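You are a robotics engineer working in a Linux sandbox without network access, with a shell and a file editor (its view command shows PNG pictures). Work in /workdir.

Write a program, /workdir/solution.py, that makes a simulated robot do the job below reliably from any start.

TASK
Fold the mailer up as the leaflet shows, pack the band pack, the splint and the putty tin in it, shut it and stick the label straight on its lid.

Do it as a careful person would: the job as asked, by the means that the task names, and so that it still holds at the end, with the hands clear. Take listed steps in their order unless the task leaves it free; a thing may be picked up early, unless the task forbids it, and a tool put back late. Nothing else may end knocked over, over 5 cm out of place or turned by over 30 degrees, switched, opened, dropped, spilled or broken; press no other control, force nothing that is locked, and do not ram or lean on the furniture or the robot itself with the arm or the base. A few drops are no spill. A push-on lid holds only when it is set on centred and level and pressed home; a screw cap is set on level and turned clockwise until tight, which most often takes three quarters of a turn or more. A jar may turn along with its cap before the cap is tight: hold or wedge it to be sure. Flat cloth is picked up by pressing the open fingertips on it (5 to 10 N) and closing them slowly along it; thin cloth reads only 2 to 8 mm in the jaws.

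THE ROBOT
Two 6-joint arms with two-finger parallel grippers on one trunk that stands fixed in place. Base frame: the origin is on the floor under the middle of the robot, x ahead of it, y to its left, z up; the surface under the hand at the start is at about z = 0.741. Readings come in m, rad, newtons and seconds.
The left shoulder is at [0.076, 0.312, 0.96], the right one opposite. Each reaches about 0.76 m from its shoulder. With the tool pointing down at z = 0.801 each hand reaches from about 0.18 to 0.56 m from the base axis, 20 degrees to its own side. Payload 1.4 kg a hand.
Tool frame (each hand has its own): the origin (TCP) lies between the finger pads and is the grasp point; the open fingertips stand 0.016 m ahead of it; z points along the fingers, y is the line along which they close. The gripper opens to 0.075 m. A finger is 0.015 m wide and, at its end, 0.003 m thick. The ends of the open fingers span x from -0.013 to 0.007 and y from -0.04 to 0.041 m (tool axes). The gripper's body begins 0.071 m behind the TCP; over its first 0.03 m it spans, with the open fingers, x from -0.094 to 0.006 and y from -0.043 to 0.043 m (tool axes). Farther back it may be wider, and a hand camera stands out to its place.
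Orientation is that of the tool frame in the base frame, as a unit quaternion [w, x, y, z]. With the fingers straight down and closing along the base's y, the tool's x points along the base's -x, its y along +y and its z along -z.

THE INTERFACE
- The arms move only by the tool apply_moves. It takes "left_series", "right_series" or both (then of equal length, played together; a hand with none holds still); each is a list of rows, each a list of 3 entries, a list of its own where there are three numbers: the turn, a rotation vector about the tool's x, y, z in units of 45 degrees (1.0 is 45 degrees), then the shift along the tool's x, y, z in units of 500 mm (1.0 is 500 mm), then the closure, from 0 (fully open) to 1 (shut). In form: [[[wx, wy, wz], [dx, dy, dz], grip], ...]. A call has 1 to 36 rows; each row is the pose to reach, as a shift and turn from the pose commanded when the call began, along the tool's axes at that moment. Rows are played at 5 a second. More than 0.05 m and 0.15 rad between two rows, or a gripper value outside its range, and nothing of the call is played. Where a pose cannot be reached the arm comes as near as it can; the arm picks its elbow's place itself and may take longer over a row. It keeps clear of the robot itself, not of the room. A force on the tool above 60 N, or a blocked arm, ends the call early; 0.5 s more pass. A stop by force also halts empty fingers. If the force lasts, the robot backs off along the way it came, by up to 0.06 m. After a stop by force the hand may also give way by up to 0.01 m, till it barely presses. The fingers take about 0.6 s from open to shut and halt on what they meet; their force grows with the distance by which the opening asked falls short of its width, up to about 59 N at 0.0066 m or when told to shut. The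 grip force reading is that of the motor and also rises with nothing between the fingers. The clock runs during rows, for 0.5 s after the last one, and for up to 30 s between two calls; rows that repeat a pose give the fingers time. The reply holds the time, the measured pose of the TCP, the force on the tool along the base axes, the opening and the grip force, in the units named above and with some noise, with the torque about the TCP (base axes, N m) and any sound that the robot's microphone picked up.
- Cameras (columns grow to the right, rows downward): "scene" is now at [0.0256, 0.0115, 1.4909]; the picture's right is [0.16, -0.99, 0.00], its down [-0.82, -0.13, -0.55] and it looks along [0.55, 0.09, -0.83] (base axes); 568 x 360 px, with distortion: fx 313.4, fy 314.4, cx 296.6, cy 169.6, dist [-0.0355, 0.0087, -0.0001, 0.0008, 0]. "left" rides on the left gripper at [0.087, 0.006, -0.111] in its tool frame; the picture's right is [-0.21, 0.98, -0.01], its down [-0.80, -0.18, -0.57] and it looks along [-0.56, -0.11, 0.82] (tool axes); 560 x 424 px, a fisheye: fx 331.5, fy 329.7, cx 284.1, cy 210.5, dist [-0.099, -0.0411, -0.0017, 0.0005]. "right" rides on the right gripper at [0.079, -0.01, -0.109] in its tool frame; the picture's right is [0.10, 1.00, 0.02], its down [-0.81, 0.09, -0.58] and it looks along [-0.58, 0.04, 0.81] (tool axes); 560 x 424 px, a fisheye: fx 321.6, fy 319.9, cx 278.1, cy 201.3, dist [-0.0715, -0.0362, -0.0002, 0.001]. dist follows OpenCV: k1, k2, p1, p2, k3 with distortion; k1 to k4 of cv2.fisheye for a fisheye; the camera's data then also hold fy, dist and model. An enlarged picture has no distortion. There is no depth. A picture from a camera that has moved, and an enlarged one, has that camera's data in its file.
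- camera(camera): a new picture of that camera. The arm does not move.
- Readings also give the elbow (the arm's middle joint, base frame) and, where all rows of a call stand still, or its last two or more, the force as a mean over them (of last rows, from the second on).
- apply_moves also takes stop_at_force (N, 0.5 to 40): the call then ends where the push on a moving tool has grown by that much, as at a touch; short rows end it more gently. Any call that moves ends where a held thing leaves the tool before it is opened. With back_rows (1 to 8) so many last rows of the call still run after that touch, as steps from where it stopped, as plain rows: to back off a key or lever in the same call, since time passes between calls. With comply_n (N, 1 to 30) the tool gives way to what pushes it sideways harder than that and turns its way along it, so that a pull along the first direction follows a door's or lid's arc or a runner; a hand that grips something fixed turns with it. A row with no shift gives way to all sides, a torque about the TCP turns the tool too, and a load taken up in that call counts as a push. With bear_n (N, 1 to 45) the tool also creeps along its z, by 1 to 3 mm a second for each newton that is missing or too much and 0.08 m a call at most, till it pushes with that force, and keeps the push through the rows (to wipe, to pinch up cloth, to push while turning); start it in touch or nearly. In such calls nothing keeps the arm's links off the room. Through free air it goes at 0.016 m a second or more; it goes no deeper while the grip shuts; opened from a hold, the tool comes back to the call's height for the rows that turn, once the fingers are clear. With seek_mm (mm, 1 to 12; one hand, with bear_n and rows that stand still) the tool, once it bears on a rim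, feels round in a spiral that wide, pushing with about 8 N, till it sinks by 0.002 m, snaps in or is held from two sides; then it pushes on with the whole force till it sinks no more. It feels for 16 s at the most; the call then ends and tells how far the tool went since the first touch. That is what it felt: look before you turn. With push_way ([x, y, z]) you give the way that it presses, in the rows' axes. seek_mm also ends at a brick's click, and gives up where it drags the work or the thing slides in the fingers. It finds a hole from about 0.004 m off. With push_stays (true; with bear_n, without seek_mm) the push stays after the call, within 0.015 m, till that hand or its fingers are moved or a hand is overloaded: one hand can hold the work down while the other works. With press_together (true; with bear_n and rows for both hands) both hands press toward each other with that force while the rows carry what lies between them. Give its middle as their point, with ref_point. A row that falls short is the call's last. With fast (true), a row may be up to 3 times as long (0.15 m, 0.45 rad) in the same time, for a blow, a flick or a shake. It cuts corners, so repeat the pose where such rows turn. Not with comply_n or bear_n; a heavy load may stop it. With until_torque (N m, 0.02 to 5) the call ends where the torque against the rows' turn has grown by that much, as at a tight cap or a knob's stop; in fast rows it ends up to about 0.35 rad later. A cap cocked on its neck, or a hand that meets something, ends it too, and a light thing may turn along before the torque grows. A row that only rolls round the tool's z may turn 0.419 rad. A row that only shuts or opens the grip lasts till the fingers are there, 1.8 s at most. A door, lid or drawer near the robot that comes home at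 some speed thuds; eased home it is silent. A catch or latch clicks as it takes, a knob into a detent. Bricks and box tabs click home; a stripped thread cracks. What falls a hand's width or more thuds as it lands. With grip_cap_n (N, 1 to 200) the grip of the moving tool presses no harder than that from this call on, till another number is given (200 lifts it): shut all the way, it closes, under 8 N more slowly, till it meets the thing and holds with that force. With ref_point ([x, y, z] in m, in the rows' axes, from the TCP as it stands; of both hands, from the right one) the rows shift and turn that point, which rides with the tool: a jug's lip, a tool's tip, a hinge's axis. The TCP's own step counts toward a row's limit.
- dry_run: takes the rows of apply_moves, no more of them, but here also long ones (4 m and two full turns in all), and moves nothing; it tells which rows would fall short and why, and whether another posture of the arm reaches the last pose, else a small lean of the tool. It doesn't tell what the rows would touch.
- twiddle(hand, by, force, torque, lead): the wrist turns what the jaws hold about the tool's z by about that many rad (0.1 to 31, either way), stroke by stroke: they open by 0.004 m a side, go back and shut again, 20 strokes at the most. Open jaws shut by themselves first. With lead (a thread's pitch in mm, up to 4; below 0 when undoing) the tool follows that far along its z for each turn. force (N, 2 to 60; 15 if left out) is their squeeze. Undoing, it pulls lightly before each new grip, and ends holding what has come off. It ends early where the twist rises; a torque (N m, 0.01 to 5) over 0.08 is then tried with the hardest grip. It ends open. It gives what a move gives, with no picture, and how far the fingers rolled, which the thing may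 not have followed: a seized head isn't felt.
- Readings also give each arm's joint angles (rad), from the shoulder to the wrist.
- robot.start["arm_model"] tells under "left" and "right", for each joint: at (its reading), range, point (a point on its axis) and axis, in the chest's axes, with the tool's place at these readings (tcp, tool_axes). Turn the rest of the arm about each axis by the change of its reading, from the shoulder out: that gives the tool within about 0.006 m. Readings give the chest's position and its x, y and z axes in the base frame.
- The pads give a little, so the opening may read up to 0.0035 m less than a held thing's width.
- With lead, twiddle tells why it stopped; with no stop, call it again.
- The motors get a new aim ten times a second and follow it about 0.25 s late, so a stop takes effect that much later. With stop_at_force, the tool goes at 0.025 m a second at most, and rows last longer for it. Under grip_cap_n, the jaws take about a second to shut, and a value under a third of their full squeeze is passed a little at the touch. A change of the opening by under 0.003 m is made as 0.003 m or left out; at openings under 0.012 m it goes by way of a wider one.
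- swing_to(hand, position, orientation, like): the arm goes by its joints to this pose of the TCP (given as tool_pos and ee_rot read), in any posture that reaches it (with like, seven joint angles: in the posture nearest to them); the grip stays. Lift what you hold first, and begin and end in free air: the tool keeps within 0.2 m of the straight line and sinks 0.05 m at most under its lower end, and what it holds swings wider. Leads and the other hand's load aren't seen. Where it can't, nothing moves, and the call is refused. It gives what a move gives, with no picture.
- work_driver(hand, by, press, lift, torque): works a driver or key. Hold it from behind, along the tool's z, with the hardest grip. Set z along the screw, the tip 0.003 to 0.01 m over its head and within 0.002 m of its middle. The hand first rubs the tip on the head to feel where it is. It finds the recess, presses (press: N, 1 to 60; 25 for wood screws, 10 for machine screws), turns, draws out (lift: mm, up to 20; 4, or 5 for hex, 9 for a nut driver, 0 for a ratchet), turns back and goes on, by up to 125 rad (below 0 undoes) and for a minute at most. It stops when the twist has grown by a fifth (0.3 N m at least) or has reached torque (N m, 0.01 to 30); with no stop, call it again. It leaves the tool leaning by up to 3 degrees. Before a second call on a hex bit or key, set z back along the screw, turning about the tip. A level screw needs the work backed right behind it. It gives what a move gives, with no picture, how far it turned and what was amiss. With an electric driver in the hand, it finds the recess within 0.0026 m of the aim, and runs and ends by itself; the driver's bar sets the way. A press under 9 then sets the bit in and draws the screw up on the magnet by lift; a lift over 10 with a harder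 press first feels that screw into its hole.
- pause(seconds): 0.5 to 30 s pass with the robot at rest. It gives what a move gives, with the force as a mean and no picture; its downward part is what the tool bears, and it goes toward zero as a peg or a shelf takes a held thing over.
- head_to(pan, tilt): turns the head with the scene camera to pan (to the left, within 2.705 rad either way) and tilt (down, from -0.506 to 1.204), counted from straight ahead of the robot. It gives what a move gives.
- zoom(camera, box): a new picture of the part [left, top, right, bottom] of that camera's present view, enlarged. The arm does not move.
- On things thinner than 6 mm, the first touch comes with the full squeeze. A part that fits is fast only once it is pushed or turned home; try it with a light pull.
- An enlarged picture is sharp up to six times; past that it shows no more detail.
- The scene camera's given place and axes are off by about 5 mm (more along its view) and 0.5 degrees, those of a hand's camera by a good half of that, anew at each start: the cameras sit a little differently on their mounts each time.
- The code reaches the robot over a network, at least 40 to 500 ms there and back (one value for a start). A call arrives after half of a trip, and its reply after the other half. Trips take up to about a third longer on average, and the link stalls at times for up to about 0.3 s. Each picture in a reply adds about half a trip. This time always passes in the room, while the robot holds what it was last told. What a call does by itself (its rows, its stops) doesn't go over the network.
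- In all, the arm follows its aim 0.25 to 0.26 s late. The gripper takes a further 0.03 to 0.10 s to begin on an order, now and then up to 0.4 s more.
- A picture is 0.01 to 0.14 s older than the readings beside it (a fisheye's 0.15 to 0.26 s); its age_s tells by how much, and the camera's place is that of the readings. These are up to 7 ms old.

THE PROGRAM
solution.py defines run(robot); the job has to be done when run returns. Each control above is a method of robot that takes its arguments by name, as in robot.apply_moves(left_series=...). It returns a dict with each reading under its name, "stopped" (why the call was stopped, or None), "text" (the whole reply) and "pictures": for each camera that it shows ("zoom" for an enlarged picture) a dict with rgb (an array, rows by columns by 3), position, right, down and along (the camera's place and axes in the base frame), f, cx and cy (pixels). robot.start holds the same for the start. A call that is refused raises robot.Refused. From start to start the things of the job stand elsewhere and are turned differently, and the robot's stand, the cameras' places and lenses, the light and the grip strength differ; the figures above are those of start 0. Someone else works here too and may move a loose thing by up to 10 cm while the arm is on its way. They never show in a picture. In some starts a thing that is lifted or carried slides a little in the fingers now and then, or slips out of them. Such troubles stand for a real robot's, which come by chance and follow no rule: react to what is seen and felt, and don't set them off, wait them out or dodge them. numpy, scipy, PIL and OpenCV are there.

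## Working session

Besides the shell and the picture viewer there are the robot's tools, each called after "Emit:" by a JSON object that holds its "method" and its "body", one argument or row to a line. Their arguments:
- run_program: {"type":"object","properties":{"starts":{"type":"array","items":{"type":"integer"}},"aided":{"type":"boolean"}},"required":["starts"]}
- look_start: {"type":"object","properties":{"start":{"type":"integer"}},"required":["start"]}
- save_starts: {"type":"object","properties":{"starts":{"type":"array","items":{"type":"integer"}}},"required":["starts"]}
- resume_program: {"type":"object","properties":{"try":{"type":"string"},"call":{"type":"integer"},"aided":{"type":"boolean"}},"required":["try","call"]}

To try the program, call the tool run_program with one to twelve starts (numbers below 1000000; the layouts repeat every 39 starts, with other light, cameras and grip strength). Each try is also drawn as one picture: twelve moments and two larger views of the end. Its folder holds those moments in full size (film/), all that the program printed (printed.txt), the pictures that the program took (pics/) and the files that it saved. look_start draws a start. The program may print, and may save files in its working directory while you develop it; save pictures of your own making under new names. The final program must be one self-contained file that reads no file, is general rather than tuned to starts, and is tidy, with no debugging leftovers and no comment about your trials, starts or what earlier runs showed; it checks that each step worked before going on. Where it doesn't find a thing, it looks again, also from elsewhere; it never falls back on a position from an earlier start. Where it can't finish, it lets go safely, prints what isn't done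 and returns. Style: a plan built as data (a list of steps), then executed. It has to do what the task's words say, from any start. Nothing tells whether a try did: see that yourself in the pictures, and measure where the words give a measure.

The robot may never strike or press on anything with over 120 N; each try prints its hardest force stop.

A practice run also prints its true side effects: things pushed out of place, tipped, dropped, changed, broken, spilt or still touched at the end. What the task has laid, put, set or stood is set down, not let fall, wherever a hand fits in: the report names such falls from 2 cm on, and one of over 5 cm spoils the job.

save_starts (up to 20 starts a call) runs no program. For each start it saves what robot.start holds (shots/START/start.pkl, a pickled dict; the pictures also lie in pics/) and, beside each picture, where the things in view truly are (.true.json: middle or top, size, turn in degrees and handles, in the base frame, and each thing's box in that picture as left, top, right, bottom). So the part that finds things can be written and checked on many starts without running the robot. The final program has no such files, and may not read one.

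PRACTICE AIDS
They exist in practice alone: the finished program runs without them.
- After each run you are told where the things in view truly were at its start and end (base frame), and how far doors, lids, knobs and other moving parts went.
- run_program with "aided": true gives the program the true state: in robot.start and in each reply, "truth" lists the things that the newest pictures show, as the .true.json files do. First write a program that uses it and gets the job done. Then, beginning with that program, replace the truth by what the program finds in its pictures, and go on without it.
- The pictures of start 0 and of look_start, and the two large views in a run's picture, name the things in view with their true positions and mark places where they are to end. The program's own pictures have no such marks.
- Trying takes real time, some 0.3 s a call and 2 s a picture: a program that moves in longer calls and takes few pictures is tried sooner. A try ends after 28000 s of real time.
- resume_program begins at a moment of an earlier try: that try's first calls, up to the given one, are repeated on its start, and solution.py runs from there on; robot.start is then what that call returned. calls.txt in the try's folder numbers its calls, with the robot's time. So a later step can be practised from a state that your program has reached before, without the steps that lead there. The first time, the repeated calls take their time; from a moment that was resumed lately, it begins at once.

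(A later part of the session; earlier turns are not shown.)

Emit:
{"method": "run_program", "body": {
  "starts": [2040,2050,2012,2013,2014,2015,2016,2017,2018,2019,2020,2021]
}}

```text
start 2040: the program ran to its end; ended at 1446 s after 622 calls; force stops 0; side effects: none; picture: runs/181_start2040/film.png
truly, at the start (base frame, m): mailer middle [0.45, 0.119, 0.736], turned -84.0 degrees; band pack middle [0.473, -0.23, 0.743], turned -16.0 degrees; mailer inside top [0.454, 0.119, 0.737], turned -84.0 degrees; splint middle [0.573, 0.466, 0.744], turned 74.0 degrees; putty tin middle [0.482, 0.424, 0.743], turned 27.0 degrees; label middle [0.66, -0.149, 0.809], turned -109.0 degrees; mailer right front ear middle [0.372, -0.017, 0.736], turned to -0.0 degrees (shut 90.0, open 0.0); mailer front wall middle [0.358, 0.109, 0.736], turned to 0.0 degrees (shut 90.0, open 0.0); mailer right outer wall middle [0.464, -0.015, 0.736], turned to 0.0 degrees (shut 90.0, open 0.0); mailer right wall top middle [0.468, -0.05, 0.736], turned to 0.0 degrees (shut 90.0, open 0.0); mailer right inner wall middle [0.472, -0.084, 0.736], turned to 0.0 degrees (shut 90.0, open 0.0); mailer left inner wall middle [0.429, 0.322, 0.736], turned to 0.0 degrees (shut 90.0, open 0.0); mailer right back ear middle [0.555, 0.002, 0.736], turned to 0.0 degrees (shut 90.0, open 0.0); mailer left front ear middle [0.346, 0.236, 0.736], turned to -0.0 degrees (shut 90.0, open 0.0); mailer left wall top middle [0.432, 0.288, 0.736], turned to 0.0 degrees (shut 90.0, open 0.0); mailer back wall middle [0.543, 0.129, 0.736], turned to -0.0 degrees (shut 90.0, open 0.0)
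truly, at the end (base frame, m): mailer middle [0.427, 0.033, 0.736], turned -92.0 degrees; putty tin middle [0.433, 0.034, 0.746], turned 27.0 degrees; label middle [0.423, 0.017, 0.798], turned -91.0 degrees; mailer left wall top middle [0.43, 0.133, 0.799], turned to 79.6 degrees (shut 90.0, open 0.0); mailer left front ear middle [0.395, 0.134, 0.766], turned to 89.6 degrees (shut 90.0, open 0.0); mailer left outer wall middle [0.43, 0.137, 0.767], turned to 89.7 degrees (shut 90.0, open 0.0); mailer left inner wall middle [0.429, 0.129, 0.769], turned to 99.7 degrees (shut 90.0, open 0.0); mailer left lid wing middle [0.43, 0.125, 0.773], turned to 89.1 degrees (shut 90.0, open 0.0)
truly, parts that move: mailer right front ear turns from 90 (shut) to 0 (open) degrees: -0 at the start, -17.6 to 146.5 on the way, 89.5 at the end; mailer front wall turns from 90 (shut) to 0 (open) degrees: 0 at the start, 0 to 144.2 on the way, 89.3 at the end; mailer right outer wall turns from 90 (shut) to 0 (open) degrees: 0 at the start, -2 to 92.1 on the way, 89.6 at the end; mailer right wall top turns from 90 (shut) to 0 (open) degrees: 0 at the start, -0.1 to 80.6 on the way, 80.6 at the end; mailer right inner wall turns from 90 (shut) to 0 (open) degrees: 0 at the start, 0 to 103.3 on the way, 98.6 at the end; mailer left inner wall turns from 90 (shut) to 0 (open) degrees: 0 at the start, 0 to 109 on the way, 99.7 at the end; mailer right back ear turns from 90 (shut) to 0 (open) degrees: 0 at the start, -28.2 to 146.1 on the way, 89.6 at the end; mailer left front ear turns from 90 (shut) to 0 (open) degrees: -0 at the start, -17.6 to 147.4 on the way, 89.6 at the end

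start 2050: the program ran to its end; ended at 1467 s after 652 calls; force stops 0; side effects: none; picture: runs/181_start2050/film.png
truly, at the start (base frame, m): mailer middle [0.448, 0.075, 0.739], turned -108.0 degrees; band pack middle [0.497, -0.253, 0.747], turned -118.0 degrees; mailer inside top [0.452, 0.074, 0.741], turned -108.0 degrees; splint middle [0.61, 0.389, 0.747], turned 114.0 degrees; putty tin middle [0.523, 0.386, 0.747], turned -65.0 degrees; label middle [0.647, -0.159, 0.813], turned -113.0 degrees; mailer front wall middle [0.36, 0.103, 0.739], turned to 0.0 degrees (shut 90.0, open 0.0); mailer left front ear middle [0.399, 0.224, 0.739], turned to -0.0 degrees (shut 90.0, open 0.0); mailer right front ear middle [0.322, -0.019, 0.739], turned to -0.0 degrees (shut 90.0, open 0.0); mailer left outer wall middle [0.489, 0.204, 0.739], turned to 0.0 degrees (shut 90.0, open 0.0); mailer left wall top middle [0.499, 0.237, 0.739], turned to 0.0 degrees (shut 90.0, open 0.0); mailer right outer wall middle [0.407, -0.053, 0.739], turned to 0.0 degrees (shut 90.0, open 0.0); mailer left inner wall middle [0.51, 0.27, 0.739], turned to 0.0 degrees (shut 90.0, open 0.0); mailer back wall middle [0.537, 0.047, 0.739], turned to -0.0 degrees (shut 90.0, open 0.0); mailer right wall top middle [0.397, -0.087, 0.739], turned to 0.0 degrees (shut 90.0, open 0.0); mailer left back ear middle [0.574, 0.169, 0.739], turned to 0.0 degrees (shut 90.0, open 0.0)
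truly, at the end (base frame, m): mailer middle [0.419, 0.033, 0.739], turned -91.0 degrees; putty tin middle [0.437, 0.03, 0.75], turned -64.0 degrees; label middle [0.417, 0.018, 0.802], turned -90.0 degrees; mailer left wall top middle [0.421, 0.133, 0.803], turned to 79.3 degrees (shut 90.0, open 0.0); mailer left front ear middle [0.386, 0.133, 0.77], turned to 89.6 degrees (shut 90.0, open 0.0); mailer left outer wall middle [0.421, 0.136, 0.771], turned to 89.7 degrees (shut 90.0, open 0.0); mailer left inner wall middle [0.421, 0.129, 0.773], turned to 99.9 degrees (shut 90.0, open 0.0); mailer left lid wing middle [0.421, 0.125, 0.777], turned to 89.1 degrees (shut 90.0, open 0.0)
truly, parts that move: mailer front wall turns from 90 (shut) to 0 (open) degrees: 0 at the start, 0 to 157.1 on the way, 89.4 at the end; mailer left front ear turns from 90 (shut) to 0 (open) degrees: -0 at the start, -60.5 to 147.1 on the way, 89.6 at the end; mailer right front ear turns from 90 (shut) to 0 (open) degrees: -0 at the start, -60.5 to 144.1 on the way, 89.5 at the end; mailer left outer wall turns from 90 (shut) to 0 (open) degrees: 0 at the start, -2.2 to 90.4 on the way, 89.7 at the end; mailer left wall top turns from 90 (shut) to 0 (open) degrees: 0 at the start, -0.1 to 80.4 on the way, 79.3 at the end; mailer right outer wall turns from 90 (shut) to 0 (open) degrees: 0 at the start, -0.1 to 91.5 on the way, 89.6 at the end; mailer left inner wall turns from 90 (shut) to 0 (open) degrees: 0 at the start, 0 to 111.6 on the way, 99.9 at the end; mailer back wall turns from 90 (shut) to 0 (open) degrees: -0 at the start, -0.8 to 148.2 on the way, 91 at the end

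start 2012: the program ran to its end; ended at 1559 s after 729 calls; force stops 0; side effects: kit band broken; picture: runs/181_start2012/film.png
truly, at the start (base frame, m): mailer middle [0.266, 0.171, 0.749], turned -92.0 degrees; band pack middle [0.32, -0.213, 0.757], turned 90.0 degrees; mailer inside top [0.27, 0.171, 0.751], turned -92.0 degrees; splint middle [0.439, 0.473, 0.757], turned 89.0 degrees; putty tin middle [0.329, 0.489, 0.758], turned 52.0 degrees; label middle [0.568, -0.09, 0.823], turned -99.0 degrees; mailer left inner wall middle [0.272, 0.375, 0.749], turned to 0.0 degrees (shut 90.0, open 0.0); mailer left wall top middle [0.271, 0.341, 0.749], turned to 0.0 degrees (shut 90.0, open 0.0); mailer left outer wall middle [0.27, 0.306, 0.749], turned to 0.0 degrees (shut 90.0, open 0.0); mailer left back ear middle [0.362, 0.296, 0.749], turned to 0.0 degrees (shut 90.0, open 0.0); mailer left front ear middle [0.178, 0.301, 0.749], turned to -0.0 degrees (shut 90.0, open 0.0); mailer left lid wing middle [0.455, 0.281, 0.749], turned to 0.0 degrees (shut 90.0, open 0.0); mailer back wall middle [0.359, 0.169, 0.749], turned to -0.0 degrees (shut 90.0, open 0.0); mailer front wall middle [0.174, 0.174, 0.749], turned to 0.0 degrees (shut 90.0, open 0.0); mailer lid middle [0.451, 0.166, 0.749], turned to -0.0 degrees (shut 90.0, open 0.0); mailer tuck flap middle [0.538, 0.163, 0.749], turned to -0.0 degrees (shut 90.0, open 0.0)
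truly, at the end (base frame, m): mailer middle [0.401, 0.068, 0.749], turned -96.0 degrees; band pack middle [0.434, -0.362, 0.757], turned 179.0 degrees; mailer inside top [0.405, 0.068, 0.751], turned -96.0 degrees; splint middle [0.439, 0.473, 0.757], turned 89.0 degrees; putty tin middle [0.329, 0.489, 0.758], turned 52.0 degrees; label middle [0.568, -0.09, 0.823], turned -99.0 degrees; mailer left lid wing middle [0.464, 0.177, 0.872], turned to -2.8 degrees (shut 90.0, open 0.0); mailer left wall top middle [0.412, 0.168, 0.813], turned to 79.5 degrees (shut 90.0, open 0.0); mailer left front ear middle [0.378, 0.171, 0.78], turned to 89.6 degrees (shut 90.0, open 0.0); mailer left outer wall middle [0.413, 0.171, 0.781], turned to 89.6 degrees (shut 90.0, open 0.0); mailer left inner wall middle [0.412, 0.164, 0.783], turned to 99.7 degrees (shut 90.0, open 0.0); mailer leaflet middle [0.624, 0.56, 0.881], turned -75.0 degrees; mailer left back ear middle [0.446, 0.164, 0.78], turned to 89.6 degrees (shut 90.0, open 0.0); mailer tuck flap middle [0.432, 0.065, 0.957], turned to 0.0 degrees (shut 90.0, open 0.0); mailer front wall middle [0.34, 0.075, 0.781], turned to 89.2 degrees (shut 90.0, open 0.0); mailer lid middle [0.45, 0.063, 0.871], turned to 12.3 degrees (shut 90.0, open 0.0)
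truly, parts that move: mailer left inner wall turns from 90 (shut) to 0 (open) degrees: 0 at the start, 0 to 111.8 on the way, 99.7 at the end; mailer left wall top turns from 90 (shut) to 0 (open) degrees: 0 at the start, 0 to 79.8 on the way, 79.5 at the end; mailer left outer wall turns from 90 (shut) to 0 (open) degrees: 0 at the start, 0 to 93.4 on the way, 89.6 at the end; mailer left back ear turns from 90 (shut) to 0 (open) degrees: 0 at the start, -24.4 to 142.6 on the way, 89.6 at the end; mailer left front ear turns from 90 (shut) to 0 (open) degrees: -0 at the start, -14.1 to 147.9 on the way, 89.6 at the end; mailer left lid wing turns from 90 (shut) to 0 (open) degrees: 0 at the start, -26.6 to 12.1 on the way, -2.8 at the end; mailer back wall turns from 90 (shut) to 0 (open) degrees: -0 at the start, -0.8 to 146.7 on the way, 89.6 at the end; mailer front wall turns from 90 (shut) to 0 (open) degrees: 0 at the start, 0 to 143 on the way, 89.2 at the end

start 2013: the program ran to its end; ended at 1711 s after 881 calls; force stops 0; side effects: none; picture: runs/181_start2013/film.png
truly, at the start (base frame, m): mailer middle [0.339, 0.073, 0.75], turned -84.0 degrees; band pack middle [0.446, 0.377, 0.758], turned -3.0 degrees; mailer inside top [0.343, 0.074, 0.752], turned -84.0 degrees; splint middle [0.563, 0.343, 0.757], turned 112.0 degrees; putty tin middle [0.541, -0.217, 0.758], turned 135.0 degrees; label middle [0.682, -0.158, 0.824], turned -52.0 degrees; mailer right front ear middle [0.261, -0.063, 0.75], turned to -0.0 degrees (shut 90.0, open 0.0); mailer right outer wall middle [0.353, -0.061, 0.75], turned to 0.0 degrees (shut 90.0, open 0.0); mailer front wall middle [0.247, 0.064, 0.75], turned to 0.0 degrees (shut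 90.0, open 0.0); mailer right wall top middle [0.357, -0.095, 0.75], turned to 0.0 degrees (shut 90.0, open 0.0); mailer right inner wall middle [0.361, -0.13, 0.75], turned to 0.0 degrees (shut 90.0, open 0.0); mailer right back ear middle [0.444, -0.043, 0.75], turned to 0.0 degrees (shut 90.0, open 0.0); mailer back wall middle [0.432, 0.083, 0.75], turned to -0.0 degrees (shut 90.0, open 0.0); mailer left front ear middle [0.234, 0.19, 0.75], turned to -0.0 degrees (shut 90.0, open 0.0); mailer left inner wall middle [0.317, 0.276, 0.75], turned to 0.0 degrees (shut 90.0, open 0.0); mailer left outer wall middle [0.325, 0.208, 0.75], turned to 0.0 degrees (shut 90.0, open 0.0)
truly, at the end (base frame, m): mailer middle [0.409, 0.032, 0.75], turned -91.0 degrees; splint middle [0.406, -0.026, 0.76], turned 178.0 degrees; label middle [0.405, 0.016, 0.813], turned -90.0 degrees; mailer left wall top middle [0.411, 0.132, 0.814], turned to 79.3 degrees (shut 90.0, open 0.0); mailer left front ear middle [0.377, 0.133, 0.781], turned to 89.6 degrees (shut 90.0, open 0.0); mailer left outer wall middle [0.412, 0.135, 0.782], turned to 89.7 degrees (shut 90.0, open 0.0); mailer left inner wall middle [0.411, 0.128, 0.784], turned to 100.0 degrees (shut 90.0, open 0.0); mailer left lid wing middle [0.412, 0.124, 0.788], turned to 89.1 degrees (shut 90.0, open 0.0); mailer right wall top middle [0.406, -0.069, 0.814], turned to 81.0 degrees (shut 90.0, open 0.0)
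truly, parts that move: mailer right front ear turns from 90 (shut) to 0 (open) degrees: -0 at the start, -34.8 to 148.2 on the way, 89.5 at the end; mailer right outer wall turns from 90 (shut) to 0 (open) degrees: 0 at the start, -2.3 to 90.7 on the way, 89.6 at the end; mailer front wall turns from 90 (shut) to 0 (open) degrees: 0 at the start, 0 to 149.9 on the way, 89.2 at the end; mailer right wall top turns from 90 (shut) to 0 (open) degrees: 0 at the start, 0 to 90.7 on the way, 81 at the end; mailer right inner wall turns from 90 (shut) to 0 (open) degrees: 0 at the start, 0 to 107.7 on the way, 98.3 at the end; mailer right back ear turns from 90 (shut) to 0 (open) degrees: 0 at the start, -47.2 to 141.7 on the way, 89.5 at the end; mailer back wall turns from 90 (shut) to 0 (open) degrees: -0 at the start, -1.2 to 152.7 on the way, 91.1 at the end; mailer left front ear turns from 90 (shut) to 0 (open) degrees: -0 at the start, -34.8 to 148.1 on the way, 89.6 at the end

start 2014: the program ran to its end; ended at 1881 s after 716 calls; force stops 0; side effects: none; picture: runs/181_start2014/film.png
truly, at the start (base frame, m): mailer middle [0.447, 0.078, 0.742], turned -120.0 degrees; band pack middle [0.415, 0.291, 0.749], turned 13.0 degrees; mailer inside top [0.451, 0.076, 0.743], turned -120.0 degrees; splint middle [0.636, 0.293, 0.748], turned -41.0 degrees; putty tin middle [0.621, -0.255, 0.749], turned 63.0 degrees; label middle [0.739, -0.16, 0.815], turned -96.0 degrees; mailer left front ear middle [0.43, 0.234, 0.742], turned to -0.0 degrees (shut 90.0, open 0.0); mailer right inner wall middle [0.347, -0.099, 0.742], turned to 0.0 degrees (shut 90.0, open 0.0)
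truly, at the end (base frame, m): mailer middle [0.422, 0.047, 0.742], turned -95.0 degrees; splint middle [0.422, 0.108, 0.751], turned -5.0 degrees; putty tin middle [0.429, 0.05, 0.752], turned 59.0 degrees; label middle [0.421, 0.03, 0.804], turned -95.0 degrees; mailer left wall top middle [0.431, 0.147, 0.805], turned to 78.4 degrees (shut 90.0, open 0.0); mailer left front ear middle [0.396, 0.15, 0.772], turned to 89.6 degrees (shut 90.0, open 0.0); mailer left outer wall middle [0.431, 0.15, 0.773], turned to 89.7 degrees (shut 90.0, open 0.0); mailer left inner wall middle [0.43, 0.143, 0.775], turned to 100.8 degrees (shut 90.0, open 0.0); mailer left lid wing middle [0.43, 0.139, 0.779], turned to 89.1 degrees (shut 90.0, open 0.0)
truly, parts that move: mailer left front ear turns from 90 (shut) to 0 (open) degrees: -0 at the start, -41.3 to 150.9 on the way, 89.6 at the end; mailer right inner wall turns from 90 (shut) to 0 (open) degrees: 0 at the start, 0 to 107.3 on the way, 98.4 at the end; mailer left inner wall turns from 90 (shut) to 0 (open) degrees: 0 at the start, 0 to 110.5 on the way, 100.8 at the end; mailer front wall turns from 90 (shut) to 0 (open) degrees: 0 at the start, 0 to 150.1 on the way, 89.3 at the end; mailer left wall top turns from 90 (shut) to 0 (open) degrees: 0 at the start, -0.1 to 80.1 on the way, 78.4 at the end; mailer left outer wall turns from 90 (shut) to 0 (open) degrees: 0 at the start, -2.1 to 90.4 on the way, 89.7 at the end; mailer left back ear turns from 90 (shut) to 0 (open) degrees: 0 at the start, -15.7 to 142.4 on the way, 89.6 at the end; mailer back wall turns from 90 (shut) to 0 (open) degrees: -0 at the start, -0.9 to 143.8 on the way, 91.1 at the end

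start 2015: the program ran to its end; ended at 1663 s after 620 calls; force stops 0; side effects: none; picture: runs/181_start2015/film.png
truly, at the start (base frame, m): mailer middle [0.382, 0.021, 0.748], turned -91.0 degrees; band pack middle [0.62, 0.212, 0.756], turned 87.0 degrees; mailer inside top [0.386, 0.021, 0.75], turned -91.0 degrees; splint middle [0.465, 0.441, 0.756], turned -171.0 degrees; putty tin middle [0.392, -0.3, 0.756], turned -89.0 degrees; label middle [0.574, -0.224, 0.822], turned -111.0 degrees; mailer right front ear middle [0.287, -0.104, 0.748], turned to -0.0 degrees (shut 90.0, open 0.0); mailer right outer wall middle [0.379, -0.114, 0.748], turned to 0.0 degrees (shut 90.0, open 0.0); mailer right wall top middle [0.378, -0.149, 0.748], turned to 0.0 degrees (shut 90.0, open 0.0); mailer right inner wall middle [0.377, -0.183, 0.748], turned to 0.0 degrees (shut 90.0, open 0.0); mailer front wall middle [0.289, 0.024, 0.748], turned to 0.0 degrees (shut 90.0, open 0.0); mailer left front ear middle [0.294, 0.151, 0.748], turned to -0.0 degrees (shut 90.0, open 0.0); mailer right back ear middle [0.471, -0.108, 0.748], turned to 0.0 degrees (shut 90.0, open 0.0); mailer left outer wall middle [0.386, 0.156, 0.748], turned to 0.0 degrees (shut 90.0, open 0.0); mailer left wall top middle [0.386, 0.191, 0.748], turned to 0.0 degrees (shut 90.0, open 0.0); mailer left inner wall middle [0.387, 0.225, 0.748], turned to 0.0 degrees (shut 90.0, open 0.0)
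truly, at the end (base frame, m): mailer middle [0.414, 0.038, 0.748], turned -89.0 degrees; splint middle [0.418, 0.097, 0.759], turned 180.0 degrees; label middle [0.414, 0.024, 0.811], turned -88.0 degrees; mailer left wall top middle [0.412, 0.138, 0.812], turned to 79.0 degrees (shut 90.0, open 0.0); mailer left front ear middle [0.377, 0.137, 0.779], turned to 89.6 degrees (shut 90.0, open 0.0); mailer left outer wall middle [0.412, 0.141, 0.78], turned to 89.7 degrees (shut 90.0, open 0.0); mailer left inner wall middle [0.412, 0.134, 0.781], turned to 100.3 degrees (shut 90.0, open 0.0); mailer left lid wing middle [0.412, 0.13, 0.785], turned to 89.1 degrees (shut 90.0, open 0.0)
truly, parts that move: mailer right front ear turns from 90 (shut) to 0 (open) degrees: -0 at the start, -46.3 to 147.1 on the way, 89.6 at the end; mailer right outer wall turns from 90 (shut) to 0 (open) degrees: 0 at the start, -2.3 to 90.7 on the way, 89.7 at the end; mailer right wall top turns from 90 (shut) to 0 (open) degrees: 0 at the start, 0 to 81.4 on the way, 79.6 at the end; mailer right inner wall turns from 90 (shut) to 0 (open) degrees: 0 at the start, 0 to 108.5 on the way, 99.6 at the end; mailer front wall turns from 90 (shut) to 0 (open) degrees: 0 at the start, 0 to 152.8 on the way, 89.2 at the end; mailer left front ear turns from 90 (shut) to 0 (open) degrees: -0 at the start, -46.3 to 148.7 on the way, 89.6 at the end; mailer right back ear turns from 90 (shut) to 0 (open) degrees: 0 at the start, -39.7 to 139.5 on the way, 89.6 at the end; mailer left outer wall turns from 90 (shut) to 0 (open) degrees: 0 at the start, 0 to 90.7 on the way, 89.7 at the end

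start 2016: the program ran to its end; ended at 1553 s after 652 calls; force stops 0; side effects: none; picture: runs/181_start2016/film.png
truly, at the start (base frame, m): mailer middle [0.42, 0.025, 0.746], turned 11.0 degrees; band pack middle [0.515, 0.321, 0.754], turned 27.0 degrees; mailer inside top [0.419, 0.029, 0.748], turned 11.0 degrees; splint middle [0.31, 0.382, 0.754], turned -74.0 degrees; putty tin middle [0.251, -0.194, 0.755], turned 95.0 degrees; label middle [0.591, -0.216, 0.82], turned -69.0 degrees; mailer left front ear middle [0.313, -0.09, 0.746], turned to -0.0 degrees (shut 90.0, open 0.0); mailer left lid wing middle [0.271, 0.184, 0.746], turned to 0.0 degrees (shut 90.0, open 0.0); mailer left wall top middle [0.253, -0.008, 0.746], turned to 0.0 degrees (shut 90.0, open 0.0); mailer left inner wall middle [0.22, -0.015, 0.746], turned to 0.0 degrees (shut 90.0, open 0.0); mailer left outer wall middle [0.288, -0.002, 0.746], turned to 0.0 degrees (shut 90.0, open 0.0); mailer left back ear middle [0.277, 0.09, 0.746], turned to 0.0 degrees (shut 90.0, open 0.0); mailer lid middle [0.384, 0.206, 0.746], turned to -0.0 degrees (shut 90.0, open 0.0); mailer back wall middle [0.402, 0.116, 0.746], turned to -0.0 degrees (shut 90.0, open 0.0); mailer tuck flap middle [0.367, 0.292, 0.746], turned to -0.0 degrees (shut 90.0, open 0.0); mailer front wall middle [0.438, -0.066, 0.746], turned to 0.0 degrees (shut 90.0, open 0.0)
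truly, at the end (base frame, m): mailer middle [0.399, 0.064, 0.746], turned -91.0 degrees; splint middle [0.401, 0.122, 0.757], turned -3.0 degrees; label middle [0.397, 0.05, 0.809], turned -89.0 degrees; mailer left wall top middle [0.4, 0.164, 0.81], turned to 80.7 degrees (shut 90.0, open 0.0); mailer left front ear middle [0.365, 0.165, 0.777], turned to 89.5 degrees (shut 90.0, open 0.0); mailer left outer wall middle [0.4, 0.168, 0.778], turned to 89.6 degrees (shut 90.0, open 0.0); mailer left inner wall middle [0.4, 0.161, 0.78], turned to 98.6 degrees (shut 90.0, open 0.0); mailer left lid wing middle [0.4, 0.156, 0.784], turned to 89.1 degrees (shut 90.0, open 0.0); mailer front wall middle [0.337, 0.065, 0.778], turned to 89.2 degrees (shut 90.0, open 0.0); mailer lid middle [0.399, 0.064, 0.807], turned to 91.0 degrees (shut 90.0, open 0.0); mailer tuck flap middle [0.34, 0.065, 0.777], turned to 88.6 degrees (shut 90.0, open 0.0)
truly, parts that move: mailer left front ear turns from 90 (shut) to 0 (open) degrees: -0 at the start, -29.1 to 145.2 on the way, 89.5 at the end; mailer left lid wing turns from 90 (shut) to 0 (open) degrees: 0 at the start, -0.2 to 146.6 on the way, 89.1 at the end; mailer left wall top turns from 90 (shut) to 0 (open) degrees: 0 at the start, 0 to 80.7 on the way, 80.7 at the end; mailer left inner wall turns from 90 (shut) to 0 (open) degrees: 0 at the start, 0 to 109.9 on the way, 98.6 at the end; mailer left outer wall turns from 90 (shut) to 0 (open) degrees: 0 at the start, 0 to 91.7 on the way, 89.6 at the end; mailer left back ear turns from 90 (shut) to 0 (open) degrees: 0 at the start, -38.5 to 142.6 on the way, 89.6 at the end; mailer lid turns from 90 (shut) to 0 (open) degrees: -0 at the start, -1.6 to 91 on the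 way, 91 at the end; mailer back wall turns from 90 (shut) to 0 (open) degrees: -0 at the start, -1.4 to 150.3 on the way, 91.2 at the end

start 2017: the program ran to its end; ended at 1516 s after 662 calls; force stops 0; side effects: none; picture: runs/181_start2017/film.png
truly, at the start (base frame, m): mailer middle [0.375, 0.031, 0.751], turned -97.0 degrees; band pack middle [0.611, 0.394, 0.758], turned -15.0 degrees; mailer inside top [0.379, 0.031, 0.752], turned -97.0 degrees; splint middle [0.452, 0.428, 0.759], turned -172.0 degrees; putty tin middle [0.455, -0.217, 0.759], turned -42.0 degrees; label middle [0.629, -0.185, 0.824], turned -84.0 degrees; mailer left inner wall middle [0.399, 0.234, 0.751], turned to 0.0 degrees (shut 90.0, open 0.0); mailer left wall top middle [0.395, 0.2, 0.751], turned to 0.0 degrees (shut 90.0, open 0.0); mailer left outer wall middle [0.391, 0.165, 0.751], turned to 0.0 degrees (shut 90.0, open 0.0); mailer left front ear middle [0.299, 0.169, 0.751], turned to -0.0 degrees (shut 90.0, open 0.0); mailer left back ear middle [0.481, 0.147, 0.751], turned to 0.0 degrees (shut 90.0, open 0.0); mailer front wall middle [0.283, 0.042, 0.751], turned to 0.0 degrees (shut 90.0, open 0.0); mailer left lid wing middle [0.573, 0.123, 0.751], turned to 0.0 degrees (shut 90.0, open 0.0); mailer right inner wall middle [0.35, -0.172, 0.751], turned to 0.0 degrees (shut 90.0, open 0.0); mailer back wall middle [0.467, 0.02, 0.751], turned to -0.0 degrees (shut 90.0, open 0.0); mailer right wall top middle [0.354, -0.138, 0.751], turned to 0.0 degrees (shut 90.0, open 0.0)
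truly, at the end (base frame, m): mailer middle [0.432, 0.035, 0.751], turned -88.0 degrees; splint middle [0.44, 0.107, 0.762], turned 179.0 degrees; putty tin middle [0.442, 0.04, 0.762], turned -38.0 degrees; label middle [0.439, 0.023, 0.826], turned -89.0 degrees; mailer left wall top middle [0.428, 0.135, 0.815], turned to 80.2 degrees (shut 90.0, open 0.0); mailer left lid wing middle [0.425, 0.127, 0.802], turned to 88.8 degrees (shut 90.0, open 0.0); mailer left outer wall middle [0.428, 0.138, 0.783], turned to 89.6 degrees (shut 90.0, open 0.0); mailer left inner wall middle [0.428, 0.131, 0.784], turned to 99.1 degrees (shut 90.0, open 0.0); mailer right wall top middle [0.437, -0.065, 0.815], turned to 80.6 degrees (shut 90.0, open 0.0)
truly, parts that move: mailer left inner wall turns from 90 (shut) to 0 (open) degrees: 0 at the start, 0 to 104.6 on the way, 99.1 at the end; mailer left wall top turns from 90 (shut) to 0 (open) degrees: 0 at the start, 0 to 80.2 on the way, 80.2 at the end; mailer left outer wall turns from 90 (shut) to 0 (open) degrees: 0 at the start, 0 to 91.5 on the way, 89.6 at the end; mailer left front ear turns from 90 (shut) to 0 (open) degrees: -0 at the start, -24.3 to 146.7 on the way, 89.5 at the end; mailer left back ear turns from 90 (shut) to 0 (open) degrees: 0 at the start, -27.1 to 142.2 on the way, 89.6 at the end; mailer front wall turns from 90 (shut) to 0 (open) degrees: 0 at the start, 0 to 147.1 on the way, 89.1 at the end; mailer left lid wing turns from 90 (shut) to 0 (open) degrees: 0 at the start, 0 to 142.2 on the way, 88.8 at the end; mailer right inner wall turns from 90 (shut) to 0 (open) degrees: 0 at the start, 0 to 104.9 on the way, 98.6 at the end

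start 2018: the program ran to its end; ended at 1570 s after 640 calls; force stops 0; side effects: none; picture: runs/181_start2018/film.png
truly, at the start (base frame, m): mailer middle [0.399, -0.036, 0.737], turned -109.0 degrees; band pack middle [0.398, 0.267, 0.745], turned 23.0 degrees; mailer inside top [0.403, -0.037, 0.739], turned -109.0 degrees; splint middle [0.345, -0.438, 0.745], turned 157.0 degrees; putty tin middle [0.614, 0.121, 0.746], turned 78.0 degrees; label middle [0.625, -0.292, 0.811], turned -106.0 degrees; mailer left front ear middle [0.355, 0.115, 0.737], turned to -0.0 degrees (shut 90.0, open 0.0); mailer front wall middle [0.312, -0.005, 0.737], turned to 0.0 degrees (shut 90.0, open 0.0); mailer left outer wall middle [0.444, 0.091, 0.737], turned to 0.0 degrees (shut 90.0, open 0.0); mailer left wall top middle [0.456, 0.124, 0.737], turned to 0.0 degrees (shut 90.0, open 0.0); mailer right front ear middle [0.27, -0.126, 0.737], turned to -0.0 degrees (shut 90.0, open 0.0); mailer right outer wall middle [0.354, -0.163, 0.737], turned to 0.0 degrees (shut 90.0, open 0.0); mailer right wall top middle [0.342, -0.196, 0.737], turned to 0.0 degrees (shut 90.0, open 0.0); mailer right inner wall middle [0.331, -0.229, 0.737], turned to 0.0 degrees (shut 90.0, open 0.0); mailer left inner wall middle [0.467, 0.156, 0.737], turned to 0.0 degrees (shut 90.0, open 0.0); mailer left back ear middle [0.528, 0.053, 0.737], turned to 0.0 degrees (shut 90.0, open 0.0)
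truly, at the end (base frame, m): mailer middle [0.405, 0.03, 0.737], turned -90.0 degrees; putty tin middle [0.409, 0.035, 0.749], turned -166.0 degrees; label middle [0.402, 0.017, 0.8], turned -89.0 degrees; mailer left wall top middle [0.405, 0.13, 0.801], turned to 79.9 degrees (shut 90.0, open 0.0); mailer left front ear middle [0.371, 0.13, 0.768], turned to 89.5 degrees (shut 90.0, open 0.0); mailer left outer wall middle [0.405, 0.133, 0.769], turned to 89.6 degrees (shut 90.0, open 0.0); mailer left inner wall middle [0.405, 0.126, 0.77], turned to 99.3 degrees (shut 90.0, open 0.0); mailer left lid wing middle [0.405, 0.122, 0.775], turned to 89.1 degrees (shut 90.0, open 0.0)
truly, parts that move: mailer left front ear turns from 90 (shut) to 0 (open) degrees: -0 at the start, -39.1 to 148 on the way, 89.5 at the end; mailer front wall turns from 90 (shut) to 0 (open) degrees: 0 at the start, 0 to 151.1 on the way, 89.3 at the end; mailer left outer wall turns from 90 (shut) to 0 (open) degrees: 0 at the start, -2.2 to 90.4 on the way, 89.6 at the end; mailer left wall top turns from 90 (shut) to 0 (open) degrees: 0 at the start, -0.1 to 80 on the way, 79.9 at the end; mailer right front ear turns from 90 (shut) to 0 (open) degrees: -0 at the start, -39.1 to 147.3 on the way, 89.5 at the end; mailer right outer wall turns from 90 (shut) to 0 (open) degrees: 0 at the start, -0.1 to 91.1 on the way, 89.6 at the end; mailer right wall top turns from 90 (shut) to 0 (open) degrees: 0 at the start, 0 to 80.4 on the way, 80.4 at the end; mailer right inner wall turns from 90 (shut) to 0 (open) degrees: 0 at the start, 0 to 107.4 on the way, 98.8 at the end

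start 2019: the program ran to its end; ended at 1437 s after 632 calls; force stops 0; side effects: none; picture: runs/181_start2019/film.png
truly, at the start (base frame, m): mailer middle [0.325, 0.038, 0.738], turned -125.0 degrees; band pack middle [0.474, 0.366, 0.746], turned -76.0 degrees; mailer inside top [0.328, 0.036, 0.74], turned -125.0 degrees; splint middle [0.51, -0.374, 0.746], turned 121.0 degrees; putty tin middle [0.28, 0.357, 0.746], turned 175.0 degrees; label middle [0.571, -0.243, 0.812], turned -78.0 degrees; mailer left front ear middle [0.322, 0.195, 0.738], turned to -0.0 degrees (shut 90.0, open 0.0); mailer front wall middle [0.248, 0.091, 0.738], turned to 0.0 degrees (shut 90.0, open 0.0); mailer left outer wall middle [0.401, 0.15, 0.738], turned to 0.0 degrees (shut 90.0, open 0.0); mailer left wall top middle [0.421, 0.178, 0.738], turned to 0.0 degrees (shut 90.0, open 0.0); mailer left inner wall middle [0.441, 0.206, 0.738], turned to 0.0 degrees (shut 90.0, open 0.0); mailer left back ear middle [0.473, 0.091, 0.738], turned to 0.0 degrees (shut 90.0, open 0.0); mailer back wall middle [0.402, -0.014, 0.738], turned to -0.0 degrees (shut 90.0, open 0.0); mailer right front ear middle [0.177, -0.014, 0.738], turned to -0.0 degrees (shut 90.0, open 0.0); mailer right outer wall middle [0.248, -0.073, 0.738], turned to 0.0 degrees (shut 90.0, open 0.0); mailer right wall top middle [0.228, -0.101, 0.738], turned to 0.0 degrees (shut 90.0, open 0.0)
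truly, at the end (base frame, m): mailer middle [0.399, 0.044, 0.738], turned -91.0 degrees; putty tin middle [0.398, 0.05, 0.749], turned -123.0 degrees; label middle [0.398, 0.029, 0.801], turned -90.0 degrees; mailer left wall top middle [0.4, 0.144, 0.802], turned to 79.5 degrees (shut 90.0, open 0.0); mailer left front ear middle [0.366, 0.145, 0.769], turned to 89.6 degrees (shut 90.0, open 0.0); mailer left outer wall middle [0.401, 0.148, 0.77], turned to 89.7 degrees (shut 90.0, open 0.0); mailer left inner wall middle [0.4, 0.141, 0.772], turned to 99.7 degrees (shut 90.0, open 0.0); mailer left lid wing middle [0.401, 0.137, 0.776], turned to 89.1 degrees (shut 90.0, open 0.0)
truly, parts that move: mailer left front ear turns from 90 (shut) to 0 (open) degrees: -0 at the start, -37.8 to 149.4 on the way, 89.6 at the end; mailer front wall turns from 90 (shut) to 0 (open) degrees: 0 at the start, 0 to 150.6 on the way, 89.3 at the end; mailer left outer wall turns from 90 (shut) to 0 (open) degrees: 0 at the start, -0.1 to 90.5 on the way, 89.7 at the end; mailer left wall top turns from 90 (shut) to 0 (open) degrees: 0 at the start, 0 to 82.9 on the way, 79.5 at the end; mailer left inner wall turns from 90 (shut) to 0 (open) degrees: 0 at the start, 0 to 110.8 on the way, 99.7 at the end; mailer left back ear turns from 90 (shut) to 0 (open) degrees: 0 at the start, -47.9 to 140 on the way, 89.6 at the end; mailer back wall turns from 90 (shut) to 0 (open) degrees: -0 at the start, -1.9 to 152.8 on the way, 91.1 at the end; mailer right front ear turns from 90 (shut) to 0 (open) degrees: -0 at the start, -37.8 to 148.3 on the way, 89.5 at the end

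start 2020: the program ran to its end; ended at 1500 s after 679 calls; force stops 0; side effects: none; picture: runs/181_start2020/film.png
truly, at the start (base frame, m): mailer middle [0.479, 0.021, 0.741], turned 124.0 degrees; band pack middle [0.447, -0.414, 0.749], turned -6.0 degrees; mailer inside top [0.476, 0.019, 0.742], turned 124.0 degrees; splint middle [0.279, 0.41, 0.748], turned -159.0 degrees; putty tin middle [0.494, 0.282, 0.749], turned -119.0 degrees; label middle [0.546, -0.293, 0.814], turned -79.0 degrees; mailer right inner wall middle [0.365, 0.191, 0.741], turned to 0.0 degrees (shut 90.0, open 0.0); mailer right wall top middle [0.384, 0.162, 0.741], turned to 0.0 degrees (shut 90.0, open 0.0); mailer right outer wall middle [0.404, 0.133, 0.741], turned to 0.0 degrees (shut 90.0, open 0.0); mailer right back ear middle [0.332, 0.076, 0.741], turned to 0.0 degrees (shut 90.0, open 0.0); mailer right front ear middle [0.484, 0.178, 0.741], turned to -0.0 degrees (shut 90.0, open 0.0); mailer tuck flap middle [0.253, -0.131, 0.741], turned to -0.0 degrees (shut 90.0, open 0.0); mailer right lid wing middle [0.261, 0.014, 0.741], turned to 0.0 degrees (shut 90.0, open 0.0); mailer lid middle [0.326, -0.082, 0.741], turned to 0.0 degrees (shut 90.0, open 0.0); mailer left lid wing middle [0.389, -0.178, 0.741], turned to 0.0 degrees (shut 90.0, open 0.0); mailer back wall middle [0.401, -0.031, 0.741], turned to -0.0 degrees (shut 90.0, open 0.0)
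truly, at the end (base frame, m): mailer middle [0.392, 0.035, 0.741], turned -91.0 degrees; putty tin middle [0.4, 0.034, 0.752], turned -117.0 degrees; label middle [0.388, 0.019, 0.803], turned -89.0 degrees; mailer left wall top middle [0.393, 0.135, 0.805], turned to 79.0 degrees (shut 90.0, open 0.0); mailer left front ear middle [0.359, 0.135, 0.771], turned to 89.6 degrees (shut 90.0, open 0.0); mailer left outer wall middle [0.393, 0.138, 0.773], turned to 89.7 degrees (shut 90.0, open 0.0); mailer left inner wall middle [0.393, 0.131, 0.774], turned to 100.2 degrees (shut 90.0, open 0.0); mailer left lid wing middle [0.393, 0.127, 0.778], turned to 89.1 degrees (shut 90.0, open 0.0); label feeder middle [0.583, -0.286, 0.777], turned -79.0 degrees; mailer right wall top middle [0.39, -0.066, 0.804], turned to 80.0 degrees (shut 90.0, open 0.0)
truly, parts that move: mailer right inner wall turns from 90 (shut) to 0 (open) degrees: 0 at the start, 0 to 110.6 on the way, 99.3 at the end; mailer right wall top turns from 90 (shut) to 0 (open) degrees: 0 at the start, -0.1 to 91 on the way, 80 at the end; mailer right outer wall turns from 90 (shut) to 0 (open) degrees: 0 at the start, -2.3 to 90.6 on the way, 89.6 at the end; mailer right back ear turns from 90 (shut) to 0 (open) degrees: 0 at the start, -49.7 to 143.9 on the way, 89.6 at the end; mailer right front ear turns from 90 (shut) to 0 (open) degrees: -0 at the start, -47.7 to 143.9 on the way, 89.5 at the end; mailer tuck flap turns from 90 (shut) to 0 (open) degrees: -0 at the start, -1.1 to 118.9 on the way, 88.5 at the end; mailer right lid wing turns from 90 (shut) to 0 (open) degrees: 0 at the start, -1 to 147.8 on the way, 89.1 at the end; mailer lid turns from 90 (shut) to 0 (open) degrees: 0 at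 the start, -1.9 to 91.1 on the way, 91.1 at the end

start 2021: the program ran to its end; ended at 1452 s after 647 calls; force stops 0; side effects: none; picture: runs/181_start2021/film.png
truly, at the start (base frame, m): mailer middle [0.413, 0.141, 0.744], turned -103.0 degrees; band pack middle [0.432, -0.172, 0.752], turned -104.0 degrees; mailer inside top [0.417, 0.14, 0.746], turned -103.0 degrees; splint middle [0.351, 0.389, 0.752], turned 132.0 degrees; putty tin middle [0.448, 0.522, 0.751], turned -77.0 degrees; label middle [0.632, -0.124, 0.818], turned -67.0 degrees; mailer left front ear middle [0.353, 0.286, 0.744], turned to -0.0 degrees (shut 90.0, open 0.0); mailer right front ear middle [0.294, 0.038, 0.744], turned to -0.0 degrees (shut 90.0, open 0.0); mailer left outer wall middle [0.444, 0.272, 0.744], turned to 0.0 degrees (shut 90.0, open 0.0); mailer left wall top middle [0.452, 0.306, 0.744], turned to 0.0 degrees (shut 90.0, open 0.0); mailer right inner wall middle [0.366, -0.058, 0.744], turned to 0.0 degrees (shut 90.0, open 0.0); mailer right wall top middle [0.374, -0.024, 0.744], turned to 0.0 degrees (shut 90.0, open 0.0); mailer left inner wall middle [0.46, 0.34, 0.744], turned to 0.0 degrees (shut 90.0, open 0.0); mailer right outer wall middle [0.382, 0.01, 0.744], turned to 0.0 degrees (shut 90.0, open 0.0); mailer front wall middle [0.323, 0.162, 0.744], turned to 0.0 degrees (shut 90.0, open 0.0); mailer left back ear middle [0.532, 0.244, 0.744], turned to 0.0 degrees (shut 90.0, open 0.0)
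truly, at the end (base frame, m): mailer middle [0.426, 0.041, 0.744], turned -92.0 degrees; mailer inside top [0.43, 0.041, 0.746], turned -92.0 degrees; putty tin middle [0.436, 0.039, 0.754], turned -76.0 degrees; label middle [0.424, 0.026, 0.807], turned -91.0 degrees; mailer left wall top middle [0.428, 0.141, 0.808], turned to 80.5 degrees (shut 90.0, open 0.0); mailer left front ear middle [0.394, 0.142, 0.775], turned to 89.5 degrees (shut 90.0, open 0.0); mailer left outer wall middle [0.428, 0.145, 0.776], turned to 89.6 degrees (shut 90.0, open 0.0); mailer left inner wall middle [0.428, 0.138, 0.777], turned to 98.8 degrees (shut 90.0, open 0.0); mailer left lid wing middle [0.428, 0.134, 0.781], turned to 89.1 degrees (shut 90.0, open 0.0)
truly, parts that move: mailer left front ear turns from 90 (shut) to 0 (open) degrees: -0 at the start, -57.9 to 146.3 on the way, 89.5 at the end; mailer right front ear turns from 90 (shut) to 0 (open) degrees: -0 at the start, -57.9 to 147.5 on the way, 89.5 at the end; mailer left outer wall turns from 90 (shut) to 0 (open) degrees: 0 at the start, 0 to 90.9 on the way, 89.6 at the end; mailer left wall top turns from 90 (shut) to 0 (open) degrees: 0 at the start, 0 to 80.5 on the way, 80.5 at the end; mailer right inner wall turns from 90 (shut) to 0 (open) degrees: 0 at the start, 0 to 108 on the way, 97.9 at the end; mailer right wall top turns from 90 (shut) to 0 (open) degrees: 0 at the start, -1.4 to 81.6 on the way, 81.3 at the end; mailer left inner wall turns from 90 (shut) to 0 (open) degrees: 0 at the start, 0 to 108.2 on the way, 98.8 at the end; mailer right outer wall turns from 90 (shut) to 0 (open) degrees: 0 at the start, -1.5 to 90.5 on the way, 89.6 at the end
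```

```bash
cd /workdir; for s in 2040 2050 2012 2013 2014 2015 2016 2017 2018 2019 2020 2021; do echo "== $s"; grep -E "PRINT|CRASH|LABELLED|^END" runs/181_start$s/log.txt | cut -c1-150 | uniq -c | head -9; done; echo; sed -n '/STEP.*shut the lid/,$p' runs/181_start2017/log.txt | cut -c1-190
```

```text
== 2040
      1 PRINT Could not pack the splint: the splint is not between the fingers @pack>carry>feel.
      1   LABELLED True [17 -5 65] 1
      1 END [1445s #622] real 3126 cpu 147
      1 PRINT Done.
== 2050
      1 PRINT Could not make room: the putty tin is not between the fingers @set_aside>carry>feel.
      1   LABELLED True [15 -3 65] 1
      1 END [1466s #652] real 3221 cpu 156
      1 PRINT Done.
== 2012
      1 PRINT Could not lock the left side: the left hand has no room at stop 4 of its stroke @lock_side>plan>plan_stroke.
      2 PRINT Could not lock the right side: there is no place for the mailer where the hands have room @bring_to>best_place.
      1 PRINT Could not pack the band pack: the band pack is not between the fingers @set_aside>carry>feel.
      1 END [1558s #729] real 3205 cpu 179
      1 PRINT Not done: pack the band pack; pack the splint; pack the putty tin; bend the lid's wings; bend the tuck flap; fold the tuck flap; fold the left w
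== 2013
      1   LABELLED True [15 -5 65] 2
      1 END [1710s #881] real 3712 cpu 181
      1 PRINT Done.
== 2014
      1 PRINT Could not make room: the band pack is not between the fingers @set_aside>carry>feel.
      1   LABELLED True [17 -1 65] 1
      1 END [1879s #716] real 3960 cpu 189
      1 PRINT Done.
== 2015
      1   LABELLED True [15 -2 65] 1
      1 END [1661s #620] real 3517 cpu 158
      1 PRINT Done.
== 2016
      1 PRINT Could not prise up an ear: a hand was stopped in its stroke @.
      1   LABELLED True [14 -2 65] 2
      1 END [1552s #652] real 3399 cpu 164
      1 PRINT Done.
== 2017
      2   LABELLED False False
      1 PRINT Could not stick the label on: the label is no longer on its feeder @stick_label.
      1   LABELLED False False
      1 PRINT Could not stick the label on: the label is no longer on its feeder @stick_label.
      1   LABELLED False False
      1 PRINT Could not stick the label on: the label is not to be seen @stick_label>find_label>search.
      1 END [1515s #662] real 3295 cpu 147
      1 PRINT Not done: stick the label on; see that the lid has stayed shut
== 2018
      1 PRINT Could not pack the splint: the splint has been moved @pack>carry.
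      1 PRINT Could not pack the putty tin: the putty tin is not between the fingers @pack>carry>feel.
      1   LABELLED True [13 -4 65] 1
      1 END [1569s #640] real 3332 cpu 159
      1 PRINT Done.
== 2019
      1 PRINT Could not pack the band pack: the band pack is not between the fingers @pack>carry>feel.
      1   LABELLED True [15 -3 65] 1
      1 END [1437s #632] real 3179 cpu 156
      1 PRINT Done.
== 2020
      1 PRINT Could not pack the band pack: the band pack is not between the fingers @pack>carry>feel.
      1   LABELLED True [16 -5 65] 2
      1 END [1499s #679] real 3337 cpu 163
      1 PRINT Done.
== 2021
      1   LABELLED True [16 -3 65] 1
      1 END [1451s #647] real 3203 cpu 148
      1 PRINT Done.

STEP [1247s #550] shut the lid (0) cpu 125
why route: gaps [92 -13] robot [92 168] room [14 77] at [270 -450 1000 428 -19 854] 1.0
   not at [404 37 755] -90 right hand has no free way 
  DRAG 2 to [422 40 755] -86, got to [422 40 755] -86
  SEEN [1272s] [420 41 755] -86  c[95] 0s | tuck=71 Lw=83 Rw=87
  SEEN [1319s] [422 41 755] -86  c[94] 1s | lid=82
STEP [1319s #572] press the lid home (0) cpu 138
  SEEN [1339s] [422 41 755] -86  c[96] 0s | lid=82
STEP [1339s #578] press the lid home (1) cpu 139
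  SEEN [1364s] [422 41 755] -86  c[96] 0s | lid=82
STEP [1364s #584] press the lid home (2) cpu 140
  SEEN [1395s] [422 41 755] -86  c[96] 0s | lid=81
STEP [1395s #590] stick the label on (0) cpu 140
  LABEL [626 -189 831] -84  
   [1483s] 44/44 lag[-3 -1 -5]: r tip[-13 -25 89] z[-3 2 -8] F[1 -1 -1] o0 l tip[-65 -11 82] z[4 4 -7] F[-3 -1 15] o0  
  SEEN [1493s] [430 31 755] -88  c[95] 0s | lid=81
  LABELLED False False
STEP [1493s #624] stick the label on (1) cpu 145
  SEEN [1493s] [430 31 755] -88  c[95] 0s | lid=81
  LABELLED False False
  LABEL [433 18 831] -89  
PRINT Could not stick the label on: the label is no longer on its feeder @stick_label.
STEP [1497s #633] stick the label on (2) cpu 146
  SEEN [1500s] [430 31 755] -88  c[96] 0s | lid=81
  LABELLED False False
  LABEL [433 18 831] -89  
PRINT Could not stick the label on: the label is no longer on its feeder @stick_label.
STEP [1504s #645] stick the label on (3) cpu 147
  SEEN [1508s] [430 31 755] -88  c[95] 0s | lid=81
  LABELLED False False
PRINT Could not stick the label on: the label is not to be seen @stick_label>find_label>search.
END [1515s #662] real 3295 cpu 147
PRINT Not done: stick the label on; see that the lid has stayed shut
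```

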